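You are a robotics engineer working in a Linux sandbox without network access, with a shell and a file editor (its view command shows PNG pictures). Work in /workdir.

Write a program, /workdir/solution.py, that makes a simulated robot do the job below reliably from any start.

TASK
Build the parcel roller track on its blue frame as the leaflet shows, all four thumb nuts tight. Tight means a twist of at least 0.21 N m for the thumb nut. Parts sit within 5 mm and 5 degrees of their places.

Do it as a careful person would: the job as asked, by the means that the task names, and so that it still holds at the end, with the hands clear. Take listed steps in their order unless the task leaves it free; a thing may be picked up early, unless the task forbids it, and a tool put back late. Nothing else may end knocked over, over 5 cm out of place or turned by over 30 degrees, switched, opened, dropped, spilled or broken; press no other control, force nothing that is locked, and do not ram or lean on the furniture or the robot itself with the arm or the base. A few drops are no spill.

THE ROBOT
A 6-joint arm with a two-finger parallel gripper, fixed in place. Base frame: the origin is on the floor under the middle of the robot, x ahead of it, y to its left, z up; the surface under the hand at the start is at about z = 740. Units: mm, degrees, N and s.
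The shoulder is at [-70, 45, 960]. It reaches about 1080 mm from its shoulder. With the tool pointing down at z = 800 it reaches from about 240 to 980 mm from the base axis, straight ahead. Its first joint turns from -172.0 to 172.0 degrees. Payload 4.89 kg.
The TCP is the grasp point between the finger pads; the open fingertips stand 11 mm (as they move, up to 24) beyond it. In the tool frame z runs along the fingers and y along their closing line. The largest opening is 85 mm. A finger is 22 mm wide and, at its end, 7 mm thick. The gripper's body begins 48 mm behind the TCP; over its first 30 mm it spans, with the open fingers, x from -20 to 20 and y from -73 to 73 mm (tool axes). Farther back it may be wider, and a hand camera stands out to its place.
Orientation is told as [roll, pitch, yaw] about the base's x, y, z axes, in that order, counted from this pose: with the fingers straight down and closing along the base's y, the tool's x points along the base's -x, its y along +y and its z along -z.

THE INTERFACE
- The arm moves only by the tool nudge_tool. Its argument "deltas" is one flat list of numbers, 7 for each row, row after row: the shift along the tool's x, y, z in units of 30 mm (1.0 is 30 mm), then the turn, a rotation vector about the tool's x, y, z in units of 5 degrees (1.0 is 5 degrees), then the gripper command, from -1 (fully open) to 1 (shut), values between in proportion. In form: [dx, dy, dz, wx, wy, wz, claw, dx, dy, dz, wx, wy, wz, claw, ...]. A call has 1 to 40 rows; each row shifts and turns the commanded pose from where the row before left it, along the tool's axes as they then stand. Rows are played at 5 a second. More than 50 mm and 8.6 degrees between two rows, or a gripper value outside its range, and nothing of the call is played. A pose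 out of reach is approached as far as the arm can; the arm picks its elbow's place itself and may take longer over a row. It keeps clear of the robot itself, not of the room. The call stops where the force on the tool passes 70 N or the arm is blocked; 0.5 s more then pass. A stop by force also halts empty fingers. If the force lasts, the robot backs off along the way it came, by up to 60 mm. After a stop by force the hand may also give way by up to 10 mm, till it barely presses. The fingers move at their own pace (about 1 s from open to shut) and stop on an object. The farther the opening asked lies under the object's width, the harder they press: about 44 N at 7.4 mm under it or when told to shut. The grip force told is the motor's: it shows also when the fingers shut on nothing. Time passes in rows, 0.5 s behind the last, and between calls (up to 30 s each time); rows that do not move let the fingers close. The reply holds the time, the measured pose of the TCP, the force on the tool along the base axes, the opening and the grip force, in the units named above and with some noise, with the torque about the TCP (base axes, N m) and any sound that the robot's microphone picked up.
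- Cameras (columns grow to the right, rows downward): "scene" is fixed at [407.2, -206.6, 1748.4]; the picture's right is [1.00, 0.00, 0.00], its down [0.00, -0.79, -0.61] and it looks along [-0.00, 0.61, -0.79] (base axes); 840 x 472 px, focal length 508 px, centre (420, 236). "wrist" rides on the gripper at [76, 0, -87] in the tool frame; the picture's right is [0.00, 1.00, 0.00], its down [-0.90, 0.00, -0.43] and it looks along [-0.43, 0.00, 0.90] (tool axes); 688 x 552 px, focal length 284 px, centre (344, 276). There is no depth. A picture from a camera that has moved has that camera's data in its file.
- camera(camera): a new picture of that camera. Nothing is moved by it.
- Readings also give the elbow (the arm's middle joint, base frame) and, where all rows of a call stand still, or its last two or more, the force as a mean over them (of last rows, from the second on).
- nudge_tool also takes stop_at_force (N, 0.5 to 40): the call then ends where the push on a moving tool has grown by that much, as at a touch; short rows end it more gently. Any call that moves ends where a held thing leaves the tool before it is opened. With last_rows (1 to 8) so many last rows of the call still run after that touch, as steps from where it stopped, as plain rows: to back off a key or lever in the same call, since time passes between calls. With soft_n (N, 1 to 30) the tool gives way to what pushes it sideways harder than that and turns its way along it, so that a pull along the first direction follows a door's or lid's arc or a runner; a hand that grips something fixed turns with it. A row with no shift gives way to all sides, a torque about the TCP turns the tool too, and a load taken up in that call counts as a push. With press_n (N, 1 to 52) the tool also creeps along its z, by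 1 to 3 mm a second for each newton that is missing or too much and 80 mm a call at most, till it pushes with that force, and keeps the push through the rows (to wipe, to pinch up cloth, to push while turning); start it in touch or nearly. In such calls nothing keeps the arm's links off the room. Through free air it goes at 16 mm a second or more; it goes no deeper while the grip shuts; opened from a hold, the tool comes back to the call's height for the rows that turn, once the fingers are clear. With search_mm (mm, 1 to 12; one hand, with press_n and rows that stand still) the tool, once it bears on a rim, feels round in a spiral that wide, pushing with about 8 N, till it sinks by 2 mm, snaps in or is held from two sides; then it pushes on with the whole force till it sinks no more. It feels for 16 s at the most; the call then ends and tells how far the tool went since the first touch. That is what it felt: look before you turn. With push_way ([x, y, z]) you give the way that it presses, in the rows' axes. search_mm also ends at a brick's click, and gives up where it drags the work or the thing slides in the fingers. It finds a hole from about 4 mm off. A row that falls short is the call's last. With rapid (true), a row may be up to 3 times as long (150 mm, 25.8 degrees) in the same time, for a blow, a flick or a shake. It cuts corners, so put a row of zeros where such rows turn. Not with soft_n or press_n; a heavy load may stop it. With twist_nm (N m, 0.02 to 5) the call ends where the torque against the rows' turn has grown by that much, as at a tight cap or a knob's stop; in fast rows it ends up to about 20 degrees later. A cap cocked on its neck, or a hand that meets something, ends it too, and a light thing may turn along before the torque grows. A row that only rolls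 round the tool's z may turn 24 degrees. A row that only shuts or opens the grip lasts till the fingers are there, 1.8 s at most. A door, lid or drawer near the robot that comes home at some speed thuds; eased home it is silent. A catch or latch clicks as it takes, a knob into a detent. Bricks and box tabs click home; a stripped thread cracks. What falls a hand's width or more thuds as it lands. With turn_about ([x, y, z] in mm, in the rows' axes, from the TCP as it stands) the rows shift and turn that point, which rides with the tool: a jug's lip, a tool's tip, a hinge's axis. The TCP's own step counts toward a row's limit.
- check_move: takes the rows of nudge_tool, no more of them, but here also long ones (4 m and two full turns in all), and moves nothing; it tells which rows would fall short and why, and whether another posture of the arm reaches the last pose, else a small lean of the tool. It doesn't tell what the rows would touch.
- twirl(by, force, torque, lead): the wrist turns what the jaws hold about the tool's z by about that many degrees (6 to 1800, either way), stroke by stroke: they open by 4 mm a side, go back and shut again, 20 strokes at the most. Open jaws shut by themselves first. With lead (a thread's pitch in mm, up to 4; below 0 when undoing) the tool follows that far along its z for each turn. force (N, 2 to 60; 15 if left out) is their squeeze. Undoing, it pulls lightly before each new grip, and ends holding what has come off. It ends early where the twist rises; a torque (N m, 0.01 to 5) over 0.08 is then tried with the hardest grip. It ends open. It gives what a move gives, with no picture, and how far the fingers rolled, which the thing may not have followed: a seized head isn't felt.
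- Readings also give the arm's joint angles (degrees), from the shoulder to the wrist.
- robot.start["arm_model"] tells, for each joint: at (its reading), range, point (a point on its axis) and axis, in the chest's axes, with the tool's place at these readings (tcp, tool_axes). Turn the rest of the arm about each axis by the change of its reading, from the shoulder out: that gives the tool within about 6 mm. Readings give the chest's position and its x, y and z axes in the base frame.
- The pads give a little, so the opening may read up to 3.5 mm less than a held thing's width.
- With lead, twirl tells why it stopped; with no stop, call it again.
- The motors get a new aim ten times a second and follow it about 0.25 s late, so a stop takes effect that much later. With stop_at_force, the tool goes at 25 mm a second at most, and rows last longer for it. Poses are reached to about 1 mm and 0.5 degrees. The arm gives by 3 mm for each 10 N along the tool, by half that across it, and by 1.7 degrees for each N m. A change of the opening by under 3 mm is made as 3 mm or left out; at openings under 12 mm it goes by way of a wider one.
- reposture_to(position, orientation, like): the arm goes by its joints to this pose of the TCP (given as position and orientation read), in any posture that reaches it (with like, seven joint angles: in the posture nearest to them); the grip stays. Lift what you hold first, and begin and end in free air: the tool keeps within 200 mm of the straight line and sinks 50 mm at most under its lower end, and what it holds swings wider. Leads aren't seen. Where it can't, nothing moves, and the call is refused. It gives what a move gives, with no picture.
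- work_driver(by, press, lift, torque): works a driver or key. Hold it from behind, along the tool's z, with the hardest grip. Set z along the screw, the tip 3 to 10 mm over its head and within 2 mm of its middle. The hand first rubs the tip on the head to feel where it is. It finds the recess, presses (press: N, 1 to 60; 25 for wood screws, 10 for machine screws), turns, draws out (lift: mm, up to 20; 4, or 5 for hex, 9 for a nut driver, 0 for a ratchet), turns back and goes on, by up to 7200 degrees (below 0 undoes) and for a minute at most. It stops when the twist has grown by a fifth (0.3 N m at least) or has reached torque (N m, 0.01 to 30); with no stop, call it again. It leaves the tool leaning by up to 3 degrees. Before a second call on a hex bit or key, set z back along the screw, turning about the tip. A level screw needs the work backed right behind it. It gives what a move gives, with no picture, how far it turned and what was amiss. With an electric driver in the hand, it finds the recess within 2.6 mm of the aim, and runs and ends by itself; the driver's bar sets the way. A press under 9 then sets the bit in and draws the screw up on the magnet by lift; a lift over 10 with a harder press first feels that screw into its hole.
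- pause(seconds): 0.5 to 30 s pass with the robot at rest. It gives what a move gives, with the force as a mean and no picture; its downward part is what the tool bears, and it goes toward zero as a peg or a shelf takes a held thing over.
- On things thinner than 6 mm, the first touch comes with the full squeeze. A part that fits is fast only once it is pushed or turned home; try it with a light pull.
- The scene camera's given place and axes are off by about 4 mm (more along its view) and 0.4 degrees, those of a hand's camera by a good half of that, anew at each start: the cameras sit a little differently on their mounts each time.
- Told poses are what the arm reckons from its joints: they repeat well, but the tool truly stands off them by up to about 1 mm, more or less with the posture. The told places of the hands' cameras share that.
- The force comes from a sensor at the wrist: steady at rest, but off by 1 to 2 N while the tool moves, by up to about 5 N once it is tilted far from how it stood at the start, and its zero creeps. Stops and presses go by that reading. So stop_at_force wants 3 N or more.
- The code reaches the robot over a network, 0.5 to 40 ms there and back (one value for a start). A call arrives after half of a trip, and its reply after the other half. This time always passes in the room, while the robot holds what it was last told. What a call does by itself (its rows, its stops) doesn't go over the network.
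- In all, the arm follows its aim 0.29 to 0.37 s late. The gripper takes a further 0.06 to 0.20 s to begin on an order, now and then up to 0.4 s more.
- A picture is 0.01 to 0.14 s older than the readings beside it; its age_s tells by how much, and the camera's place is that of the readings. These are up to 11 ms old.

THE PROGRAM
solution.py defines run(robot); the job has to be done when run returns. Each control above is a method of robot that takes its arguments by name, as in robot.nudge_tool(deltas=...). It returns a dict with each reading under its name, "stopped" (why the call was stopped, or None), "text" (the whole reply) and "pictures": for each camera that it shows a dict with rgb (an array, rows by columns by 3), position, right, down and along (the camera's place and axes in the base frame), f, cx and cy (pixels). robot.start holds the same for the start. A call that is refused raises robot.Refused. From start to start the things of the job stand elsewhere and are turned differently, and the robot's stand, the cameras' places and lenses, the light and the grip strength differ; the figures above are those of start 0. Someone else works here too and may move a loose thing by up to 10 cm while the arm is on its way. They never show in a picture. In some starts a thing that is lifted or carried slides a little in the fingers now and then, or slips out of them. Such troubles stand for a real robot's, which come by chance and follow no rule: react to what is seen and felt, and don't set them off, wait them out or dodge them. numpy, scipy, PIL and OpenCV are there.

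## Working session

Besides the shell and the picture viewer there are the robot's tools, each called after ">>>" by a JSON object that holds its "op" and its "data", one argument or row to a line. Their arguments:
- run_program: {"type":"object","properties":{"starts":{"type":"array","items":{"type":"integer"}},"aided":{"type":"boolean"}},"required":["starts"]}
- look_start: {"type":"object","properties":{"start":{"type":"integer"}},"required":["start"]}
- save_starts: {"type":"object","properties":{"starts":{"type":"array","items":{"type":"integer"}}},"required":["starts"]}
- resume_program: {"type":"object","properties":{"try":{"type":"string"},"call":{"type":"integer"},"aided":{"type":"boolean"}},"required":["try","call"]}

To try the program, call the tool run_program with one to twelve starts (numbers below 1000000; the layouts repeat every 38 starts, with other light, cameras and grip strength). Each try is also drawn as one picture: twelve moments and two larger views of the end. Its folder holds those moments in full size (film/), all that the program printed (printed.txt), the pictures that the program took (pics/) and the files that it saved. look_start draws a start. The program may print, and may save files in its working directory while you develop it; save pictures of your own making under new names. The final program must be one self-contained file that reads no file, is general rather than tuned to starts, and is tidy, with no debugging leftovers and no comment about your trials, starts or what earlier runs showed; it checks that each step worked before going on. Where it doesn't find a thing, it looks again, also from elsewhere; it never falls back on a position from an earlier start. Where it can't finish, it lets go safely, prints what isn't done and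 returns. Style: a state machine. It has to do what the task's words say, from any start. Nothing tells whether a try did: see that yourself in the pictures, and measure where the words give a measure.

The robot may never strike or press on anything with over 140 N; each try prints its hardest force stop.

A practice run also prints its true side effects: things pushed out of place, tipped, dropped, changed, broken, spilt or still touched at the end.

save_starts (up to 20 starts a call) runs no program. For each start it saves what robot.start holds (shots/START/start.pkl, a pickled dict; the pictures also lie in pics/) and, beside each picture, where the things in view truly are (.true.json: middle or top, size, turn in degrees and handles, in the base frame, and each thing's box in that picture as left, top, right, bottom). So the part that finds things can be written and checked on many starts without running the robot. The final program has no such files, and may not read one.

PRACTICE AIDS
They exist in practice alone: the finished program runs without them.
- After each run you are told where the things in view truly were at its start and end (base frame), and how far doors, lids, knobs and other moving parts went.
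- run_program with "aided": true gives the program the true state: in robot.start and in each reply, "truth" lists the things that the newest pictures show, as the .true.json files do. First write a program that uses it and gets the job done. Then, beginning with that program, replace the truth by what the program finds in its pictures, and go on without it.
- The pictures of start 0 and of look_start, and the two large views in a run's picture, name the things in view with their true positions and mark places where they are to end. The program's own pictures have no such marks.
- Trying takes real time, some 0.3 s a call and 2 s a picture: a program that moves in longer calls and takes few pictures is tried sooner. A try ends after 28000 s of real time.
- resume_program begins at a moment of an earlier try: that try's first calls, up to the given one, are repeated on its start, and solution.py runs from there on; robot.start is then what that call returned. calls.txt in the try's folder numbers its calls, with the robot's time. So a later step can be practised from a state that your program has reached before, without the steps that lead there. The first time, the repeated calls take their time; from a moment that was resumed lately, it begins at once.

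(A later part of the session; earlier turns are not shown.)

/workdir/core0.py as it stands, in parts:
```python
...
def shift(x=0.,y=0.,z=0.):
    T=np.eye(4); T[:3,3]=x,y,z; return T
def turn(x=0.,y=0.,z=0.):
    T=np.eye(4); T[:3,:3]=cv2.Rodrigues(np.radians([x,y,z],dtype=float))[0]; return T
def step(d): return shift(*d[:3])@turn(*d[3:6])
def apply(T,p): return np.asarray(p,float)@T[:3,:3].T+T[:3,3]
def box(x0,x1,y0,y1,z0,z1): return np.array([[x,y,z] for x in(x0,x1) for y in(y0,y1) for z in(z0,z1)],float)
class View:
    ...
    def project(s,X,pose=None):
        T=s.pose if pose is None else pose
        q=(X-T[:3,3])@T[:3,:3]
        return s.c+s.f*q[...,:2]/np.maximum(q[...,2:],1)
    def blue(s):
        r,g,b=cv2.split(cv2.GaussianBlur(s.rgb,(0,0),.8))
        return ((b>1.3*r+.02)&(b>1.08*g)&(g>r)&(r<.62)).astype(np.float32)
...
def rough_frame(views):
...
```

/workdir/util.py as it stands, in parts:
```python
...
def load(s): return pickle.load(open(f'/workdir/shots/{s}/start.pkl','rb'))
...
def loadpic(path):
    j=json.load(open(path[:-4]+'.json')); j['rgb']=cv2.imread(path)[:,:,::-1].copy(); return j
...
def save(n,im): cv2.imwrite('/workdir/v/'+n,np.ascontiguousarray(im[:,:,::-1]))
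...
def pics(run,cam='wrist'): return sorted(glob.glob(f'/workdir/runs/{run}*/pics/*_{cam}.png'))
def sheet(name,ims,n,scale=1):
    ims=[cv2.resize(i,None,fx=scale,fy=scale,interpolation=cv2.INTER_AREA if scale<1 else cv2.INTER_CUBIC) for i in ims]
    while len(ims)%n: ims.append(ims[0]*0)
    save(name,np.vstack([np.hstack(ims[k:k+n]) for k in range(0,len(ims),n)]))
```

View /workdir/v/a.png

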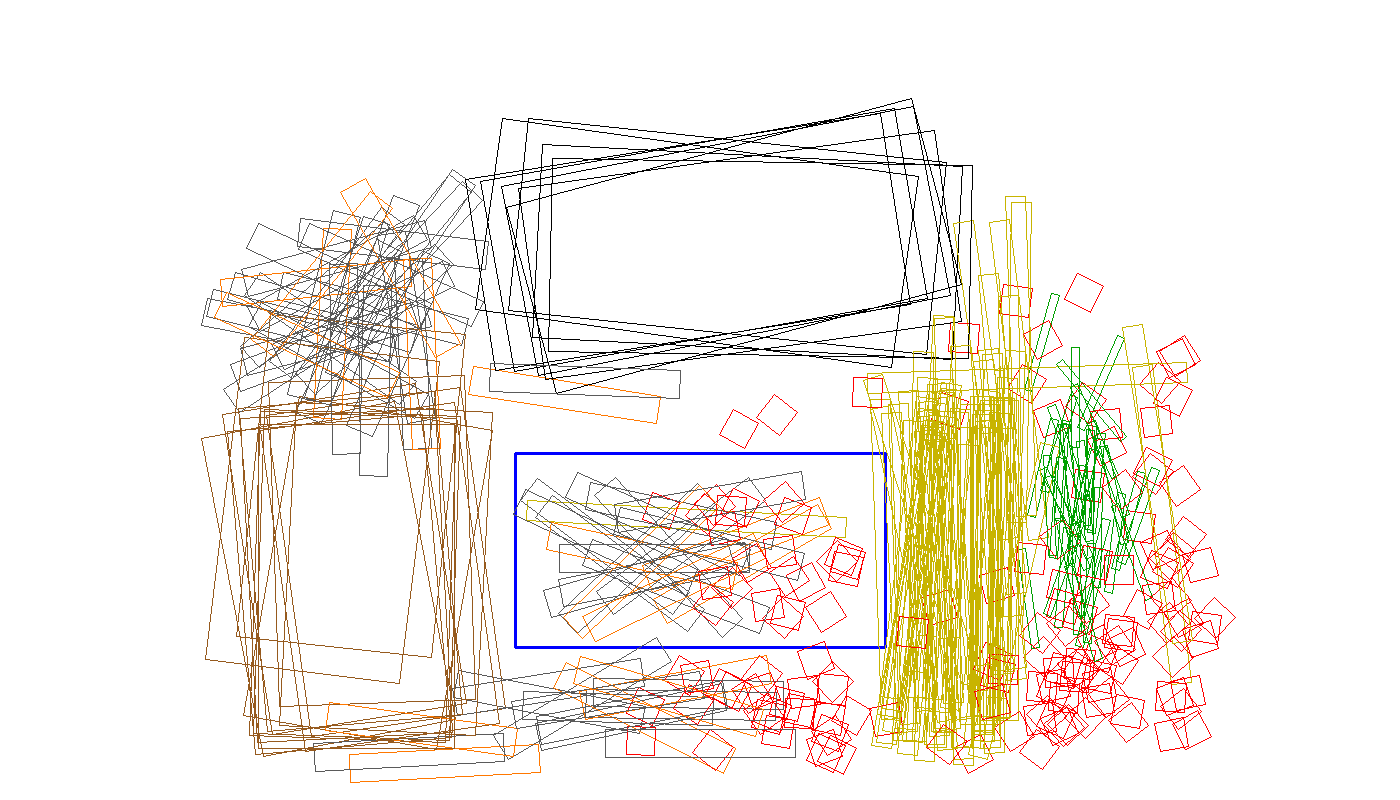

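```bash
cd /workdir; cat > arm0.py <<'E'
HAND_DOWN=np.diag([-1.,1,-1,1])
def hand(x,y,z,yaw,pitch=0.): return shift(x,y,z)@turn(z=yaw)@HAND_DOWN@turn(y=pitch)
def rotvec(R): return Rotation.from_matrix(R[:3,:3]).as_rotvec(degrees=True)
def read_pose(r):
    T=shift(*r['position']); T[:3,:3]=Rotation.from_euler('xyz',r['orientation'],degrees=True).as_matrix(); return T@HAND_DOWN
def posture(T):
    a=T[:3,2]; W=T[:3,3]-242*a-[60,0,960]
    r=np.hypot(W[0],W[1]); j1=np.arctan2(W[1],W[0])-np.arcsin(min(1,134/r))
    n=np.array([-np.sin(j1),np.cos(j1),0]); z5=np.cross(a,n); z5/=np.linalg.norm(z5)
    span=np.linalg.norm(W-134*n-100*z5)
    j6=np.degrees(np.arctan2(T[:3,1]@z5,-T[:3,0]@z5))
    return np.degrees(j1),span,j6
class Arm:
    def __init__(s,robot): s.robot=robot; s.last=robot.start; s.aim=read_pose(s.last); s.g=-1
    def move(s,T,mm=40,**kw):
        d=T[:3,3]-s.aim[:3,3]; rv=rotvec(s.aim.T[:3,:3]@T[:3,:3])
        n=int(max(1,np.ceil(np.linalg.norm(d)/mm),np.ceil(np.linalg.norm(rv)/8)))
        rows=[];R=s.aim[:3,:3]
        for k in range(n):
            rows+=list(R.T@d/n/30)+list(rv/n/5)+[s.g]; R=R@turn(*rv/n)[:3,:3]
        s.last=s.robot.nudge_tool(deltas=[float(x) for x in rows]+[0,0,0,0,0,0,s.g],**kw); s.aim=T
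        E=np.linalg.inv(T)@read_pose(s.last)
        print('err',E[:3,3].round(1),rotvec(E).round(1),np.round(posture(T),1),s.last['joint angles'],s.last['stopped'])
import pickle
def run(robot):
    a=Arm(robot); shots=[]
    def pic(c='wrist'):
        r=robot.camera(camera=c); shots.append(dict(cam=c,pic=r['pictures'][c],tcp=read_pose(a.last),w=a.last['grip_width'],truth=r.get('truth')))
    for c in('scene','wrist'): shots.append(dict(cam=c,pic=robot.start['pictures'][c],tcp=read_pose(a.last),w=85.3,truth=robot.start.get('truth')))
    sc,x,y,yaw=rough_frame([View(robot.start['pictures'][c]) for c in('scene','wrist')])
    F=shift(x,y,740)@turn(z=yaw)
    a.move(F@hand(0,0,270,90))
    for v in[(0,45,200,90,0),(20,0,190,0,0),(0,-60,150,90,-20),(-20,0,190,180,0),(0,-10,190,90,20),(-330,-20,230,90,0),(-300,150,220,110,-22),(360,-20,230,90,0),(360,160,230,90,-8)]:
        T=F@hand(*v)
        while posture(T)[1]>795:
            T[:2,3]*=.99
        a.move(T); pic()
    pic('scene')
    pickle.dump(shots,open('shots.pkl','wb'))
E
cat core0.py arm0.py > solution.py; df -h /workdir | tail -1
```

```text
/dev/vda        252G  1.6G   80G   2% /
```

>>> {"op": "run_program", "data": {
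  "starts": [38,65],
  "aided": true
}}

```text
start 38: the program ran to its end; ended at 27 s after 20 calls; force stops 0; side effects: none; picture: runs/006_start38/film.png
truly, at the start (base frame, mm): steel roller middle [241.0, 912.0, 754.0], turned -146.0 degrees; steel roller middle [34.0, 635.0, 763.0], turned 56.0 degrees; steel roller middle [260.0, 378.0, 754.0], turned -136.0 degrees; brake roller middle [141.0, 793.0, 763.0], turned 56.0 degrees; steel roller middle [61.0, 674.0, 763.0], turned 56.0 degrees; steel roller middle [114.0, 754.0, 763.0], turned 56.0 degrees; brake roller middle [7.0, 595.0, 763.0], turned 56.0 degrees; guide bar middle [495.0, 315.0, 750.0], turned 48.0 degrees; guide bar middle [516.0, 257.0, 750.0], turned 48.0 degrees; end stop middle [699.0, 293.0, 790.0], turned -62.0 degrees; thumb nut middle [381.0, 365.0, 749.0], turned 93.0 degrees; thumb nut middle [784.0, 240.0, 749.0], turned -128.0 degrees; thumb nut middle [425.0, 414.0, 749.0], turned 143.0 degrees; thumb nut middle [546.0, 117.0, 749.0], turned -139.0 degrees; roller cradle middle [87.0, 714.0, 754.0], turned 56.0 degrees
truly, at the end (base frame, mm): steel roller middle [241.0, 912.0, 754.0], turned -146.0 degrees; steel roller middle [260.0, 378.0, 754.0], turned -136.0 degrees; brake roller middle [7.0, 595.0, 763.0], turned 56.0 degrees; guide bar middle [495.0, 315.0, 750.0], turned 48.0 degrees; guide bar middle [516.0, 257.0, 750.0], turned 48.0 degrees; end stop middle [699.0, 293.0, 790.0], turned -62.0 degrees; thumb nut middle [381.0, 365.0, 749.0], turned 93.0 degrees; thumb nut middle [784.0, 240.0, 749.0], turned -128.0 degrees; thumb nut middle [425.0, 414.0, 749.0], turned 143.0 degrees; thumb nut middle [546.0, 117.0, 749.0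], turned -139.0 degrees; slotted block middle [699.0, 293.0, 755.0], turned -62.0 degrees; leaflet middle [611.0, 677.0, 873.0], turned -40.0 degrees
err [ 0.  -0.3 -0.2] [-0.3  0.1  0. ] [ 44.3 541.2  -0.7] [44.2, 11.4, 0.0, 97.0, 108.3, 89.7, -0.8] None
err [-0.5  0.3  0.1] [-0.1 -0.   0.1] [ 44.4 547.7  -0.6] [44.3, 20.7, 0.0, 95.9, 116.6, 89.9, -0.6] None
err [-0.2  0.1 -0.9] [-0.1  0.1  0. ] [ 42.2 498.7  87.2] [42.2, 15.3, 0.0, 104.9, 120.3, 89.9, 87.2] None
err [ 0.  -0.4 -0.9] [-0.  -0.2  0.2] [ 44.1 341.3  -0.9] [44.0, 8.3, 0.0, 131.0, 159.5, 89.6, -0.8] None
err [-0.1  0.4 -0.3] [-0.1  0.1 -0.2] [ 46.4 507.  -88.6] [46.4, 16.5, 0.0, 103.4, 119.7, 90.1, -88.8] None
err [ 0.2  0.2 -0.6] [0.  0.2 0.2] [ 44.4 582.6  -0.6] [44.4, 24.4, 0.0, 88.8, 93.0, 90.3, -0.3] None
err [ 0.4  1.4 -0.1] [0.2 0.  0.2] [ 74.5 644.   29.5] [74.6, 30.9, 0.0, 75.8, 106.6, 90.2, 29.8] None
err [0.4 0.4 0.5] [0.1 0.1 0.2] [ 67.  659.6   1.9] [67.1, 39.1, 0.0, 72.4, 133.3, 90.8, 2.1] None
err [ 0.6  0.3 -0.1] [-0.1  0.1  0. ] [  8.3 533.2 -36.7] [8.3, 15.2, 0.0, 98.6, 113.5, 90.0, -36.6] None
err [0.2 0.8 0.4] [-0.1  0.3  0.1] [ 15.5 654.8 -29.3] [15.6, 33.8, 0.0, 73.3, 113.8, 86.2, -29.1] None

start 65: the program ran to its end; ended at 28 s after 20 calls; force stops 0; side effects: none; picture: runs/006_start65/film.png
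truly, at the start (base frame, mm): steel roller middle [920.0, -211.0, 763.0], turned -45.0 degrees; steel roller middle [751.0, -43.0, 763.0], turned -45.0 degrees; steel roller middle [1033.0, -310.0, 754.0], turned -66.0 degrees; brake roller middle [886.0, -178.0, 763.0], turned -45.0 degrees; steel roller middle [784.0, -76.0, 763.0], turned -45.0 degrees; steel roller middle [852.0, -144.0, 763.0], turned -45.0 degrees; brake roller middle [717.0, -9.0, 763.0], turned -45.0 degrees; guide bar middle [432.0, -491.0, 750.0], turned -43.0 degrees; guide bar middle [415.0, -574.0, 750.0], turned -42.0 degrees; end stop middle [319.0, -599.0, 790.0], turned -114.0 degrees; thumb nut middle [630.0, -405.0, 749.0], turned 44.0 degrees; thumb nut middle [182.0, -607.0, 749.0], turned 175.0 degrees; thumb nut middle [587.0, -345.0, 749.0], turned 56.0 degrees; thumb nut middle [384.0, -710.0, 749.0], turned 85.0 degrees; slotted block middle [319.0, -599.0, 755.0], turned -114.0 degrees
truly, at the end (base frame, mm): steel roller middle [920.0, -211.0, 763.0], turned -45.0 degrees; steel roller middle [751.0, -43.0, 763.0], turned -45.0 degrees; steel roller middle [1033.0, -310.0, 754.0], turned -66.0 degrees; brake roller middle [886.0, -178.0, 763.0], turned -45.0 degrees; steel roller middle [784.0, -76.0, 763.0], turned -45.0 degrees; steel roller middle [852.0, -144.0, 763.0], turned -45.0 degrees; brake roller middle [717.0, -9.0, 763.0], turned -45.0 degrees; guide bar middle [432.0, -491.0, 750.0], turned -43.0 degrees; guide bar middle [415.0, -574.0, 750.0], turned -42.0 degrees; end stop middle [319.0, -599.0, 790.0], turned -114.0 degrees; thumb nut middle [630.0, -405.0, 749.0], turned 44.0 degrees; thumb nut middle [182.0, -607.0, 749.0], turned 175.0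 degrees; thumb nut middle [587.0, -345.0, 749.0], turned 56.0 degrees; thumb nut middle [384.0, -710.0, 749.0], turned 85.0 degrees; slotted block middle [319.0, -599.0, 755.0], turned -114.0 degrees; leaflet middle [828.0, -605.0, 873.0], turned -143.0 degrees
err [0.6 0.1 0.5] [-0.3  0.1  0. ] [-4.470e+01  6.225e+02  3.000e-01] [-44.8, 23.6, 0.0, 80.9, 104.4, 89.7, 0.2] None
err [0.2 0.1 0.2] [ 0.1 -0.1  0. ] [-4.470e+01  6.348e+02  3.000e-01] [-44.7, 32.4, 0.0, 78.2, 110.6, 90.1, 0.3] None
err [ 0.2  0.4 -0.8] [-0.1 -0.1  0.2] [-46.5 585.6  88.5] [-46.4, 26.7, 0.0, 88.5, 115.3, 90.1, 88.8] None
err [ 0.   0.8 -0.6] [-0.1 -0.1 -0.1] [-4.460e+01  4.312e+02  3.000e-01] [-44.6, 18.8, 0.0, 116.5, 155.4, 90.0, 0.2] None
err [-0.6 -0.1 -0.4] [-0.1  0.  -0.1] [-43.  593.5 -88. ] [-42.9, 27.8, 0.0, 86.8, 114.5, 90.0, -88.0] None
err [ 0.2  0.3 -0.4] [-0.1  0.1  0.1] [-4.470e+01  6.698e+02  2.000e-01] [-44.8, 36.5, 0.0, 69.8, 86.1, 89.8, 0.3] None
err [ 0.7  0.3 -0.3] [ 0.1 -0.  -0.3] [-18.2 717.8  26.8] [-18.2, 42.1, 0.0, 57.1, 99.1, 90.1, 26.5] None
err [ 0.5  0.9 -0.5] [-0.   0.2 -0.1] [-2.480e+01  7.416e+02  2.000e-01] [-24.7, 51.6, 0.0, 49.6, 123.0, 90.1, 0.2] None
err [-0.6  0.2  0. ] [-0.1  0.  -0.2] [-76.1 608.5 -31.1] [-76.1, 25.8, 0.0, 83.7, 109.4, 89.9, -31.3] None
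err [-0.   0.9  0.8] [ 0.1  0.3 -0.1] [-70.6 735.7 -25.4] [-70.5, 46.7, 0.0, 51.3, 104.9, 86.7, -25.4] None
```

```bash
cd /workdir; ls runs/006_start65; python3 -c "
from util import *
S=pickle.load(open('runs/006_start65/shots.pkl','rb'))
sheet('a.png',[s['pic']['rgb'] for s in S[2:11]],3,.75)
print(len(S[4]['truth']) if S[4]['truth'] else None, str(S[4]['truth'])[:400])
"
```

```text
calls.txt
film
film.png
pics
printed.txt
shots.pkl
solution.py
16 [{'name': 'steel roller', 'centre': [920.0, -211.0, 763.0], 'size': [28.0, 190.0, 28.0], 'yaw': -45.0, 'tilt': 0, 'foot_top_z': [749.0, 777.0]}, {'name': 'steel roller', 'centre': [751.0, -43.0, 763.0], 'size': [28.0, 190.0, 28.0], 'yaw': -45.0, 'tilt': 0, 'foot_top_z': [749.0, 777.0]}, {'name': 'steel roller', 'centre': [1033.0, -310.0, 754.0], 'size': [28.0, 190.0, 28.0], 'yaw': -66.0, 'tilt': 0
```

View /workdir/v/a.png

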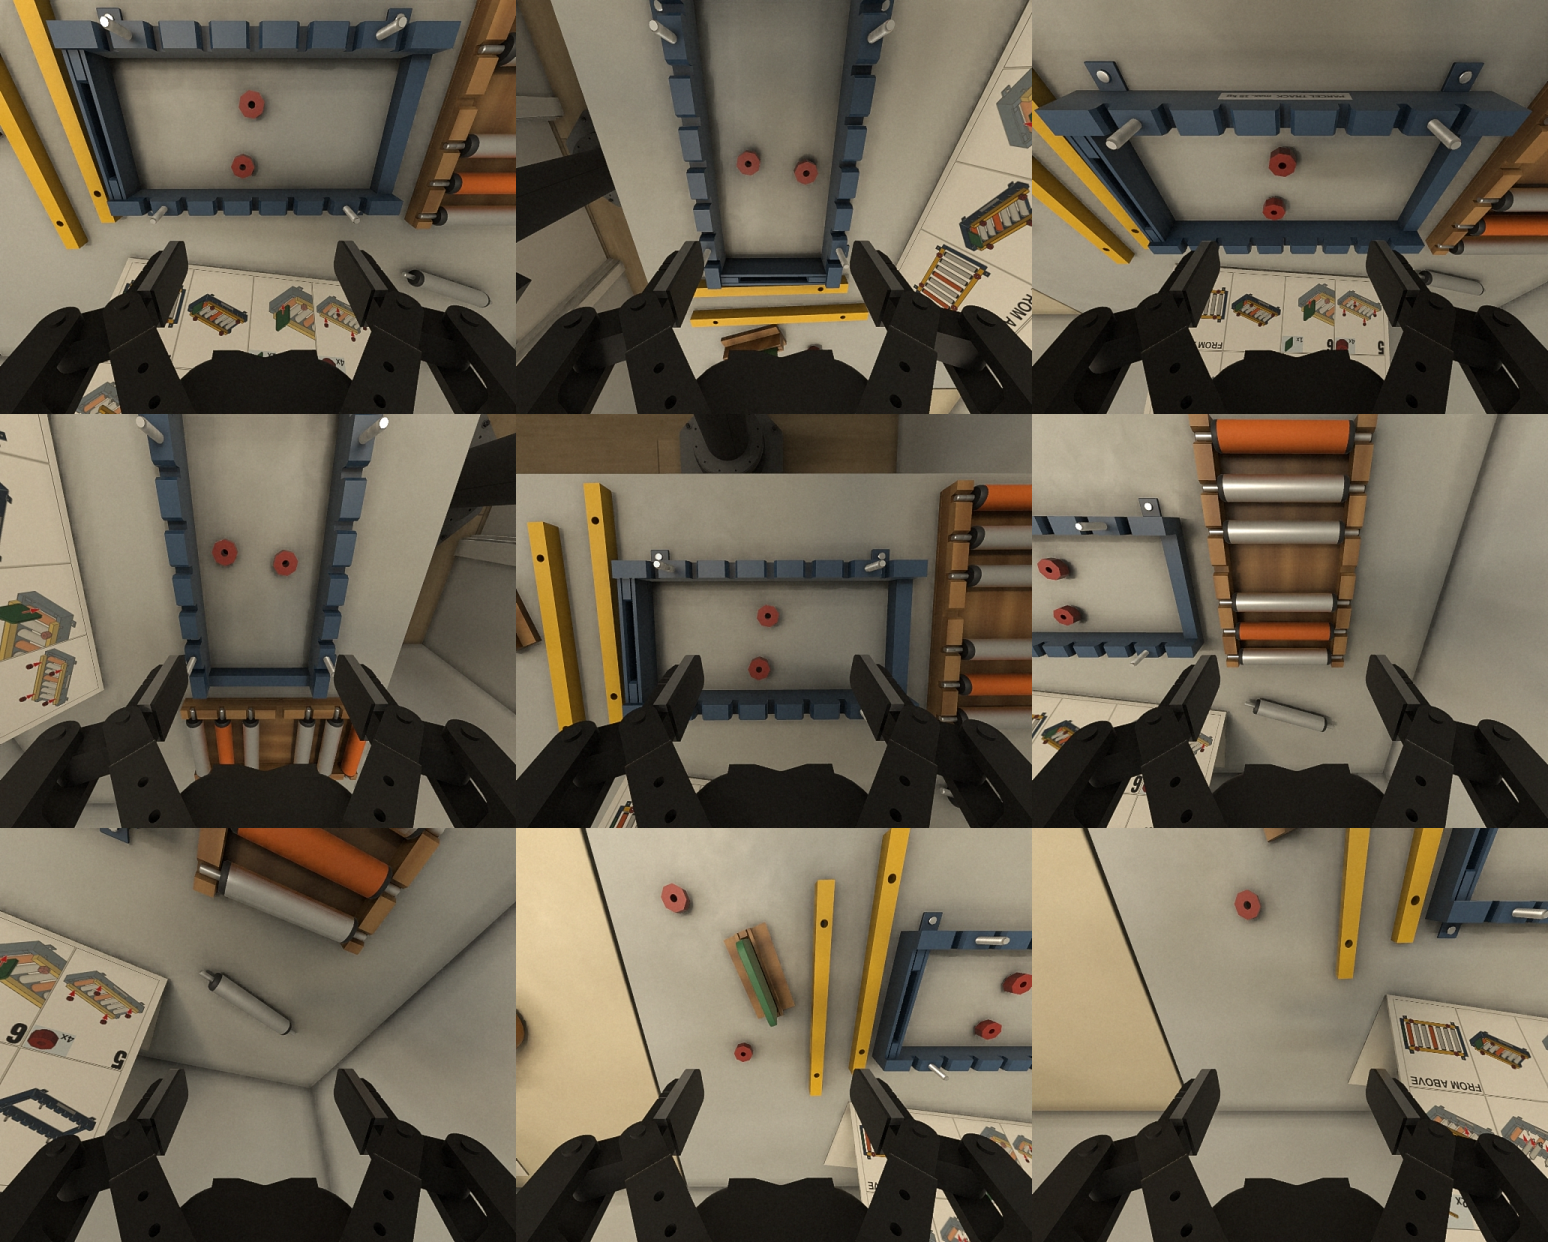

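```bash
cd /workdir; cat > ba.py <<'E'
from util import *
from core0 import *
from scipy.optimize import least_squares
import sys
D0=dict(L=185,Wo=97.5,Wi=77.5,H=45,pitch=45,gt=6.5,gb=4.5,Hs=40,Hb=31,c0=165,hc0=25,c1=165,hc1=40,c0o=185,c1o=185)
def solids(d):
    S=[]
    for sg in(-1,1):
        y0,y1=sg*d['Wi'],sg*d['Wo']
        S.append(box(-d['L'],d['L'],y0,y1,0,d['Hb']))
        for k in range(-4,4):
            for g,h in((d['gt'],d['H']),(d['gb'],d['Hs'])):
                a=-d['L'] if k==-4 else k*d['pitch']+g; b=d['L'] if k==3 else (k+1)*d['pitch']-g
                S.append(box(a,b,y0,y1,20,h))
    S.append(box(-d['c0o'],-d['c0'],-d['Wi'],d['Wi'],0,d['hc0']))
    S.append(box(d['c1'],d['c1o'],-d['Wi'],d['Wi'],0,d['hc1']))
    return np.array(S)
OCC=[box(x-5,x+5,y-5,y+5,45,78) for x in(-112.5,112.5) for y in(-87.5,87.5)]+[box(x-14,x+14,y-14,y+14,0,6) for x in(-150,150) for y in(-110,110)]
def free(v,w):
    m=np.ones(v.rgb.shape[:2],np.uint8); m[305:]=0; m[:3]=0; m[:,:3]=0; m[:,-3:]=0; return m
def outline(v,S,T,occ,sp=5):
    m=np.zeros(v.rgb.shape[:2],np.uint8); o=free(v,85); I=[];N=[];Q=[]
    for s in occ:
        cv2.fillConvexPoly(o,cv2.convexHull(np.int32(v.project(apply(T,s)).round())),0)
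    o=cv2.erode(o,np.ones((5,5)))
    for i,s in enumerate(S):
        q=v.project(apply(T,s)).astype(np.float32); h=cv2.convexHull(q,returnPoints=False)[:,0]
        cv2.fillConvexPoly(m,np.int32(q[h]*16),1,shift=4); c=q.mean(0)
        for a,b in zip(h,np.roll(h,-1)):
            e=q[b]-q[a]; l=np.hypot(*e)
            if l<4: continue
            n=np.array([e[1],-e[0]])/l; n*=np.sign(n@(q[a]-c)); k=max(1,int(l/sp))
            for f in (np.arange(k)+.5)/k:
                p=v.project(apply(T,s[a]*(1-f)+s[b]*f))
                I.append((i,a,b,f)); N.append(n); Q.append(p)
    I,N,Q=map(np.array,(I,N,Q))
    at=lambda im,p: cv2.remap(im,np.float32(p[:,:1]),np.float32(p[:,1:]),cv2.INTER_NEAREST)[:,0]>0
    t=N[:,::-1]*[1,-1]
    ok=at(o,Q)&~at(m,Q+1.3*N)&~at(m,Q+4*N)&~at(m,Q+1.5*N+2*t)&~at(m,Q+1.5*N-2*t)&at(m,Q-2.5*N)
    return I[ok],N[ok],Q[ok]
def edges(v,member,Q,N,reach):
    s=np.arange(-reach-2,reach+2.01,.5); g=np.float32(Q[:,None]+s[None,:,None]*N[:,None])
    m=cv2.remap(member,g[...,0],g[...,1],cv2.INTER_LINEAR); c=cv2.remap(v.rgb,g[...,0],g[...,1],cv2.INTER_LINEAR)
    drop=m[:,:-8]-m[:,8:]; gr=np.linalg.norm(c[:,2:]-c[:,:-2],axis=2)
    sc=drop*gr[:,3:-3]*np.exp(-.5*(s[4:-4]/reach)**2); k=sc.argmax(1); r=np.arange(len(k))
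    w=gr[r[:,None],k[:,None]+3+np.arange(-3,4)]; w=np.maximum(w-.3*w.max(1,keepdims=True),0)+1e-9
    off=s[4:-4][k]+(w@np.arange(-3,4)*.5)/w.sum(1)
    return off,(drop[r,k]>.6)&(gr[r,k+3]>.05)
def pts(S,I):
    i,a,b=I[:,:3].T.astype(int); f=I[:,3:]; return S[i,a]*(1-f)+S[i,b]*f
def run(V,F0,freedims,extra=True,D0=D0,show=None):
    keys=freedims; x=np.r_[np.zeros(15),[D0[k] for k in keys]]
    B=[v.blue() for v in V]
    def unpack(x):
        d=dict(D0); d.update(zip(keys,x[15:])); return F0@step(x[:6]),step(x[6:12]),d
    for reach in(14,10,6,4,3,3):
        T,M,d=unpack(x); S=solids(d); obs=[]
        for v,b in zip(V,B):
            v.pose=v.told@M; I,N,Q=outline(v,S,T,OCC); off,ok=edges(v,b,Q,N,reach)
            obs.append((I[ok],N[ok],(Q+off[:,None]*N)[ok]))
        def res(x,split=False):
            T,M,d=unpack(x); S=solids(d); r=[]
            for v,(I,N,Q) in zip(V,obs):
                q=v.project(apply(T,pts(S,I)),v.told@M)-v.c; q=q*(1+x[12]/100+x[13]/100*(q**2).sum(1,keepdims=True)/v.f**2)+v.c
                r.append(((q-Q)*N).sum(1)+x[14])
            if split: return r
            e=1e3 if (reach>5 or not extra) else .1
            return np.r_[np.concatenate(r),x[6:9]/5,x[9:12],x[3:5]*30,x[12:14]*e,x[14]*(1e3 if reach>5 else .1),(x[15:]-[D0[k] for k in keys])*(10 if reach>6 else .1)]
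        x=least_squares(res,x,loss='cauchy' if reach<7 else 'soft_l1',f_scale=max(.5,reach/6),x_scale='jac',max_nfev=15).x
    T,M,d=unpack(x); np.set_printoptions(suppress=True,precision=2,linewidth=200)
    print('frame',T[:3,3],x[3:6],'mount',x[6:12],'f,k,bias',x[12:15]); print({k:round(float(d[k]),2) for k in keys})
    print([ (len(r),round(float(np.median(abs(r))),2)) for r in res(x,True)])
    if show is not None:
        ims=[]
        for k in show:
            v=V[k]; im=cv2.resize(np.uint8(np.clip(v.rgb[:310]*170,0,255)),None,fx=2,fy=2,interpolation=cv2.INTER_CUBIC)
            for q,n,r in zip(obs[k][2],obs[k][1],res(x,True)[k]): cv2.line(im,np.int32(q*2+1),np.int32((q+n*r*10)*2+1),(255,0,0) if abs(r)>.5 else (0,255,0))
            ims.append(im)
        sheet('a.png',ims,1)
    return T,M,d
if __name__=='__main__':
    P=[loadpic(p) for p in pics('004')]
    V=[View(P[k],np.array([175,162,150.],np.float32)) for k in range(1,18)]
    T,M,d=run(V,shift(364,470,740)@turn(z=-45),list(D0),show=[1,12])
    for r in('006_start38','006_start65'):
        S=pickle.load(open(f'runs/{r}/shots.pkl','rb')); V=[View(s['pic']) for s in S[2:7]]
        sc,x,y,yaw=rough_frame(V); run(V,shift(x,y,740)@turn(z=yaw),list(D0),D0=d)
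E
time python3 ba.py
```

```text
frame [364.8  470.37 739.98] [ 0.05 -0.01 -0.02] mount [-3.06  0.64  2.45 -0.1  -0.14 -0.17] f,k,bias [-0.42 -0.02 -0.25]
{'L': 185.14, 'Wo': 98.17, 'Wi': 77.68, 'H': 44.72, 'pitch': 46.01, 'gt': 7.4, 'gb': 4.72, 'Hs': 41.84, 'Hb': 30.42, 'c0': 164.13, 'hc0': 19.73, 'c1': 172.96, 'hc1': 41.5, 'c0o': 185.41, 'c1o': 180.35}
[(242, 0.15), (203, 0.14), (81, 0.24), (68, 0.37), (132, 0.19), (136, 0.32), (203, 0.11), (224, 1.24), (127, 0.5), (98, 0.86), (98, 0.14), (124, 0.2), (102, 0.18), (84, 0.16), (72, 0.27), (91, 0.16), (139, 0.17)]
frame [364.08 469.69 739.93] [-0.01 -0.    0.03] mount [-1.09  2.68 -1.32  0.06  0.01 -0.19] f,k,bias [-0.47 -0.1  -0.16]
{'L': 185.28, 'Wo': 98.15, 'Wi': 78.01, 'H': 45.31, 'pitch': 46.0, 'gt': 6.88, 'gb': 4.79, 'Hs': 43.26, 'Hb': 31.01, 'c0': 164.47, 'hc0': 20.03, 'c1': 164.42, 'hc1': 48.32, 'c0o': 185.55, 'c1o': 173.77}
[(303, 0.09), (75, 0.12), (272, 0.09), (89, 0.1), (137, 0.15)]
frame [ 612.01 -363.63  740.26] [ 0.18  0.02 -0.04] mount [-2.02 -2.1  -5.67 -0.51  0.17  0.09] f,k,bias [2.07 0.07 0.94]
{'L': 180.59, 'Wo': 95.49, 'Wi': 80.78, 'H': 48.3, 'pitch': 44.59, 'gt': 9.83, 'gb': 5.88, 'Hs': 48.23, 'Hb': 34.74, 'c0': 163.74, 'hc0': 22.03, 'c1': 183.24, 'hc1': 66.38, 'c0o': 181.31, 'c1o': 162.51}
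[(189, 0.39), (114, 0.14), (254, 0.15), (138, 0.15), (116, 0.33)]
real	0m8.208s
user	0m12.841s
sys	0m0.160s
```

View /workdir/v/a.png

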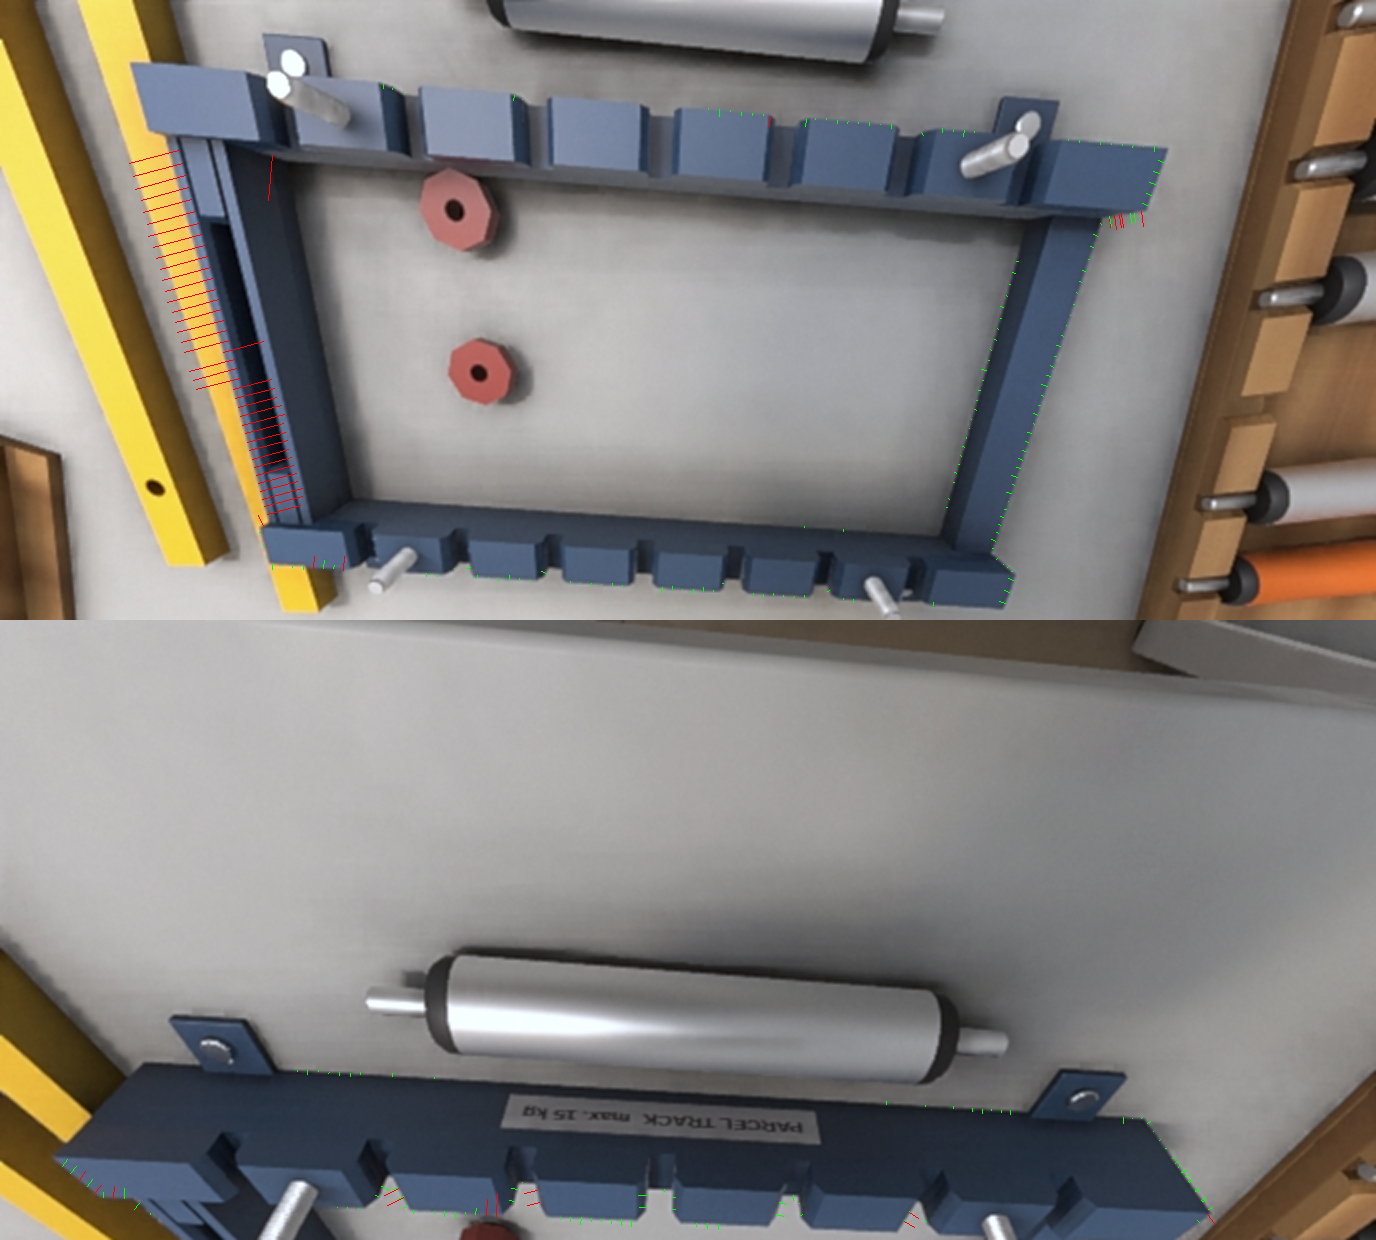

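```bash
cd /workdir; python3 - <<'E'
s=open('ba.py').read()
s=s.replace("D0=dict(L=185,Wo=97.5,Wi=77.5,H=45,pitch=45,gt=6.5,gb=4.5,Hs=40,Hb=31,c0=165,hc0=25,c1=165,hc1=40,c0o=185,c1o=185)","D0=dict(L=185,Wo=98,Wi=78,H=45,pitch=46,gt=7,gb=4.7,Hs=41,Hb=30.5,c0=164,hc0=20,c1=163,hc1=36,c0o=185,c1o=185)")
s=s.replace("Q+1.3*N","Q+1.9*N").replace("Q+1.5*N","Q+2*N").replace("B=[v.blue() for v in V]","B=[np.clip((np.log((g[...,2]+.02)/(g[...,0]+.02))-.1)/.12,0,1) for g in (cv2.GaussianBlur(v.rgb,(0,0),.7) for v in V)]")
s=s.replace("(-112.5,112.5)","(-115,115)").replace("(-87.5,87.5)","(-88,88)").replace("list(D0),D0=d)","list(D0),D0=D0)")
open('ba.py','w').write(s)
E
python3 ba.py
```

```text
frame [364.84 470.33 739.73] [-0.01  0.01 -0.01] mount [-3.21  0.61  2.32 -0.09 -0.1  -0.16] f,k,bias [-0.19 -0.03 -0.2 ]
{'L': 185.15, 'Wo': 98.13, 'Wi': 77.77, 'H': 44.71, 'pitch': 46.16, 'gt': 5.35, 'gb': 5.34, 'Hs': 44.71, 'Hb': 30.54, 'c0': 164.14, 'hc0': 19.69, 'c1': 163.44, 'hc1': 37.23, 'c0o': 185.45, 'c1o': 185.38}
[(489, 0.14), (489, 0.11), (177, 0.22), (133, 0.41), (208, 0.21), (295, 0.27), (384, 0.15), (365, 1.03), (191, 0.28), (315, 0.6), (325, 0.23), (199, 0.18), (239, 0.2), (178, 0.16), (201, 0.23), (263, 0.14), (245, 0.29)]
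frame [364.06 469.8  739.95] [-0.02 -0.01 -0.01] mount [-1.14  2.44 -1.53  0.02  0.02 -0.17] f,k,bias [-0.29  0.04  0.  ]
{'L': 185.09, 'Wo': 98.0, 'Wi': 78.04, 'H': 44.8, 'pitch': 45.71, 'gt': 5.41, 'gb': 5.41, 'Hs': 44.79, 'Hb': 30.57, 'c0': 164.3, 'hc0': 19.99, 'c1': 164.26, 'hc1': 37.94, 'c0o': 185.0, 'c1o': 184.98}
[(593, 0.12), (237, 0.2), (418, 0.11), (318, 0.14), (200, 0.1)]
frame [ 611.84 -363.62  739.44] [-0.02  0.03 -0.11] mount [-2.39 -0.31 -1.08  0.08  0.23  0.19] f,k,bias [-0.    0.04 -0.03]
{'L': 185.21, 'Wo': 98.1, 'Wi': 78.06, 'H': 44.95, 'pitch': 45.74, 'gt': 5.18, 'gb': 5.23, 'Hs': 44.9, 'Hb': 30.95, 'c0': 164.09, 'hc0': 20.96, 'c1': 163.96, 'hc1': 37.96, 'c0o': 184.41, 'c1o': 185.32}
[(550, 0.14), (239, 0.15), (407, 0.13), (257, 0.15), (215, 0.15)]
```

```bash
cd /workdir; cat > o6.py <<'E'
from ba import *
P=[loadpic(p) for p in pics('004')]
F=shift(364.84,470.33,739.8)@turn(z=-45); M=step([-3.21,.61,2.32,-.09,-.1,-.16])
def plane(k,T,u0,u1,v0,v1,res,tick=5,gam=.6):
    v=View(P[k],np.float32([255,255,255])); v.pose=v.told@M
    u,w=np.meshgrid(np.arange(u0,u1,res),np.arange(v1,v0,-res))
    q=v.project(apply(T,np.dstack([u,w,0*u]))).astype(np.float32)
    im=np.uint8(255*np.clip(cv2.remap(v.rgb,q[...,0],q[...,1],cv2.INTER_CUBIC),0,1)**gam)
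    for x in range(int(np.ceil(u0/tick))*tick,int(u1),tick):
        X=int(round((x-u0)/res)); cv2.line(im,(X,0),(X,8),(0,255,0))
        if x%10==0: cv2.putText(im,str(x),(X-10,20),0,.35,(255,0,0))
    for y in range(int(np.ceil(v0/tick))*tick,int(v1),tick):
        Y=int(round((v1-y)/res)); cv2.line(im,(0,Y),(8,Y),(0,255,0))
        if y%10==0: cv2.putText(im,str(y),(10,Y+3),0,.35,(255,0,0))
    return im
if __name__=='__main__':
    ims=[plane(15,F@shift(0,-98,0)@turn(x=90),30,160,22,50,.1),
     plane(15,F@shift(0,-88,0)@turn(x=90),30,160,55,85,.1),
     plane(17,F@shift(0,0,38)@turn(z=-90),-65,65,160,190,.1),
     plane(17,F@shift(0,0,45)@turn(z=-90),-25,105,108,145,.1),
     plane(7,F@shift(0,0,14),-95,35,-162,-120,.1)]
    save('a.png',np.vstack([i[:,:1300] for i in ims]))
E
python3 o6.py
```

```text
(no output)
```

View /workdir/v/a.png

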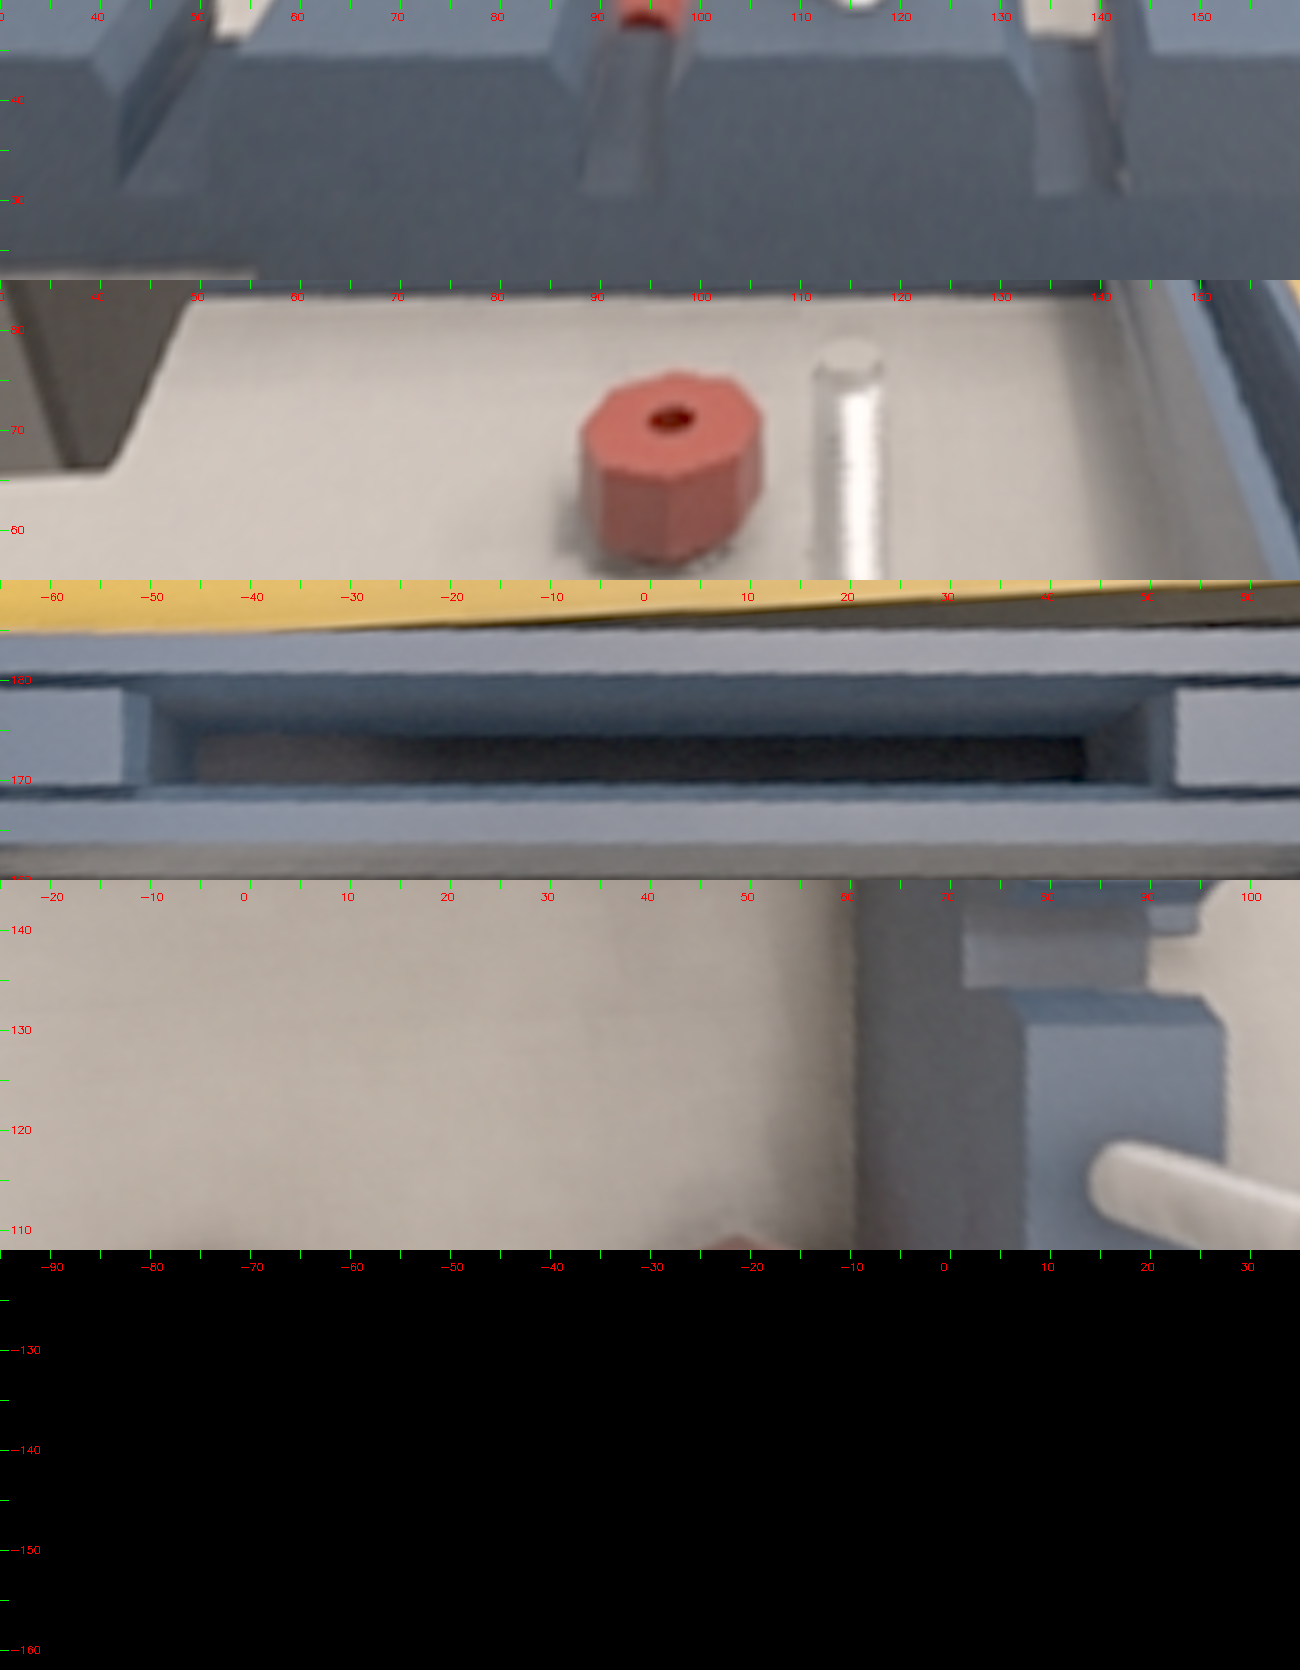

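```bash
cd /workdir; cat > o7.py <<'E'
import o6
from o6 import *
I=np.eye(4)
ims=[plane(6,shift(260,378,754)@turn(z=-46),-110,110,-22,22,.17,gam=.8),
 plane(17,shift(495,315,760)@turn(z=48),-170,170,-16,16,.26,tick=10,gam=1.2),
 np.hstack([plane(17,shift(425,414,758)@turn(z=143),-20,20,-20,20,.1,gam=.9),plane(17,shift(495,315,760)@turn(z=48),95,135,-20,20,.1,gam=1.2),plane(17,shift(495,315,760)@turn(z=48),-135,-85,-20,20,.1,gam=1.2)])]
S=pickle.load(open('runs/006_start38/shots.pkl','rb')); o6.P=[s['pic'] for s in S]; o6.M=step([-1.14,2.44,-1.53,.02,.02,-.17])
ims+=[plane(7,shift(87,714,768)@turn(z=56),-175,175,-110,110,.45,tick=10)]
ims[-1]=np.hstack([ims[-1],np.pad(plane(0+6,shift(699,293,740)@turn(z=28)@turn(x=90),-70,70,0,110,.3)[:,:467],((0,122),(0,0),(0,0)))[:489]])
W=1310
save('a.png',np.vstack([np.pad(i,((0,0),(0,max(0,W-i.shape[1])),(0,0)))[:,:W] for i in ims]))
E
python3 o7.py
```

```text
(no output)
```

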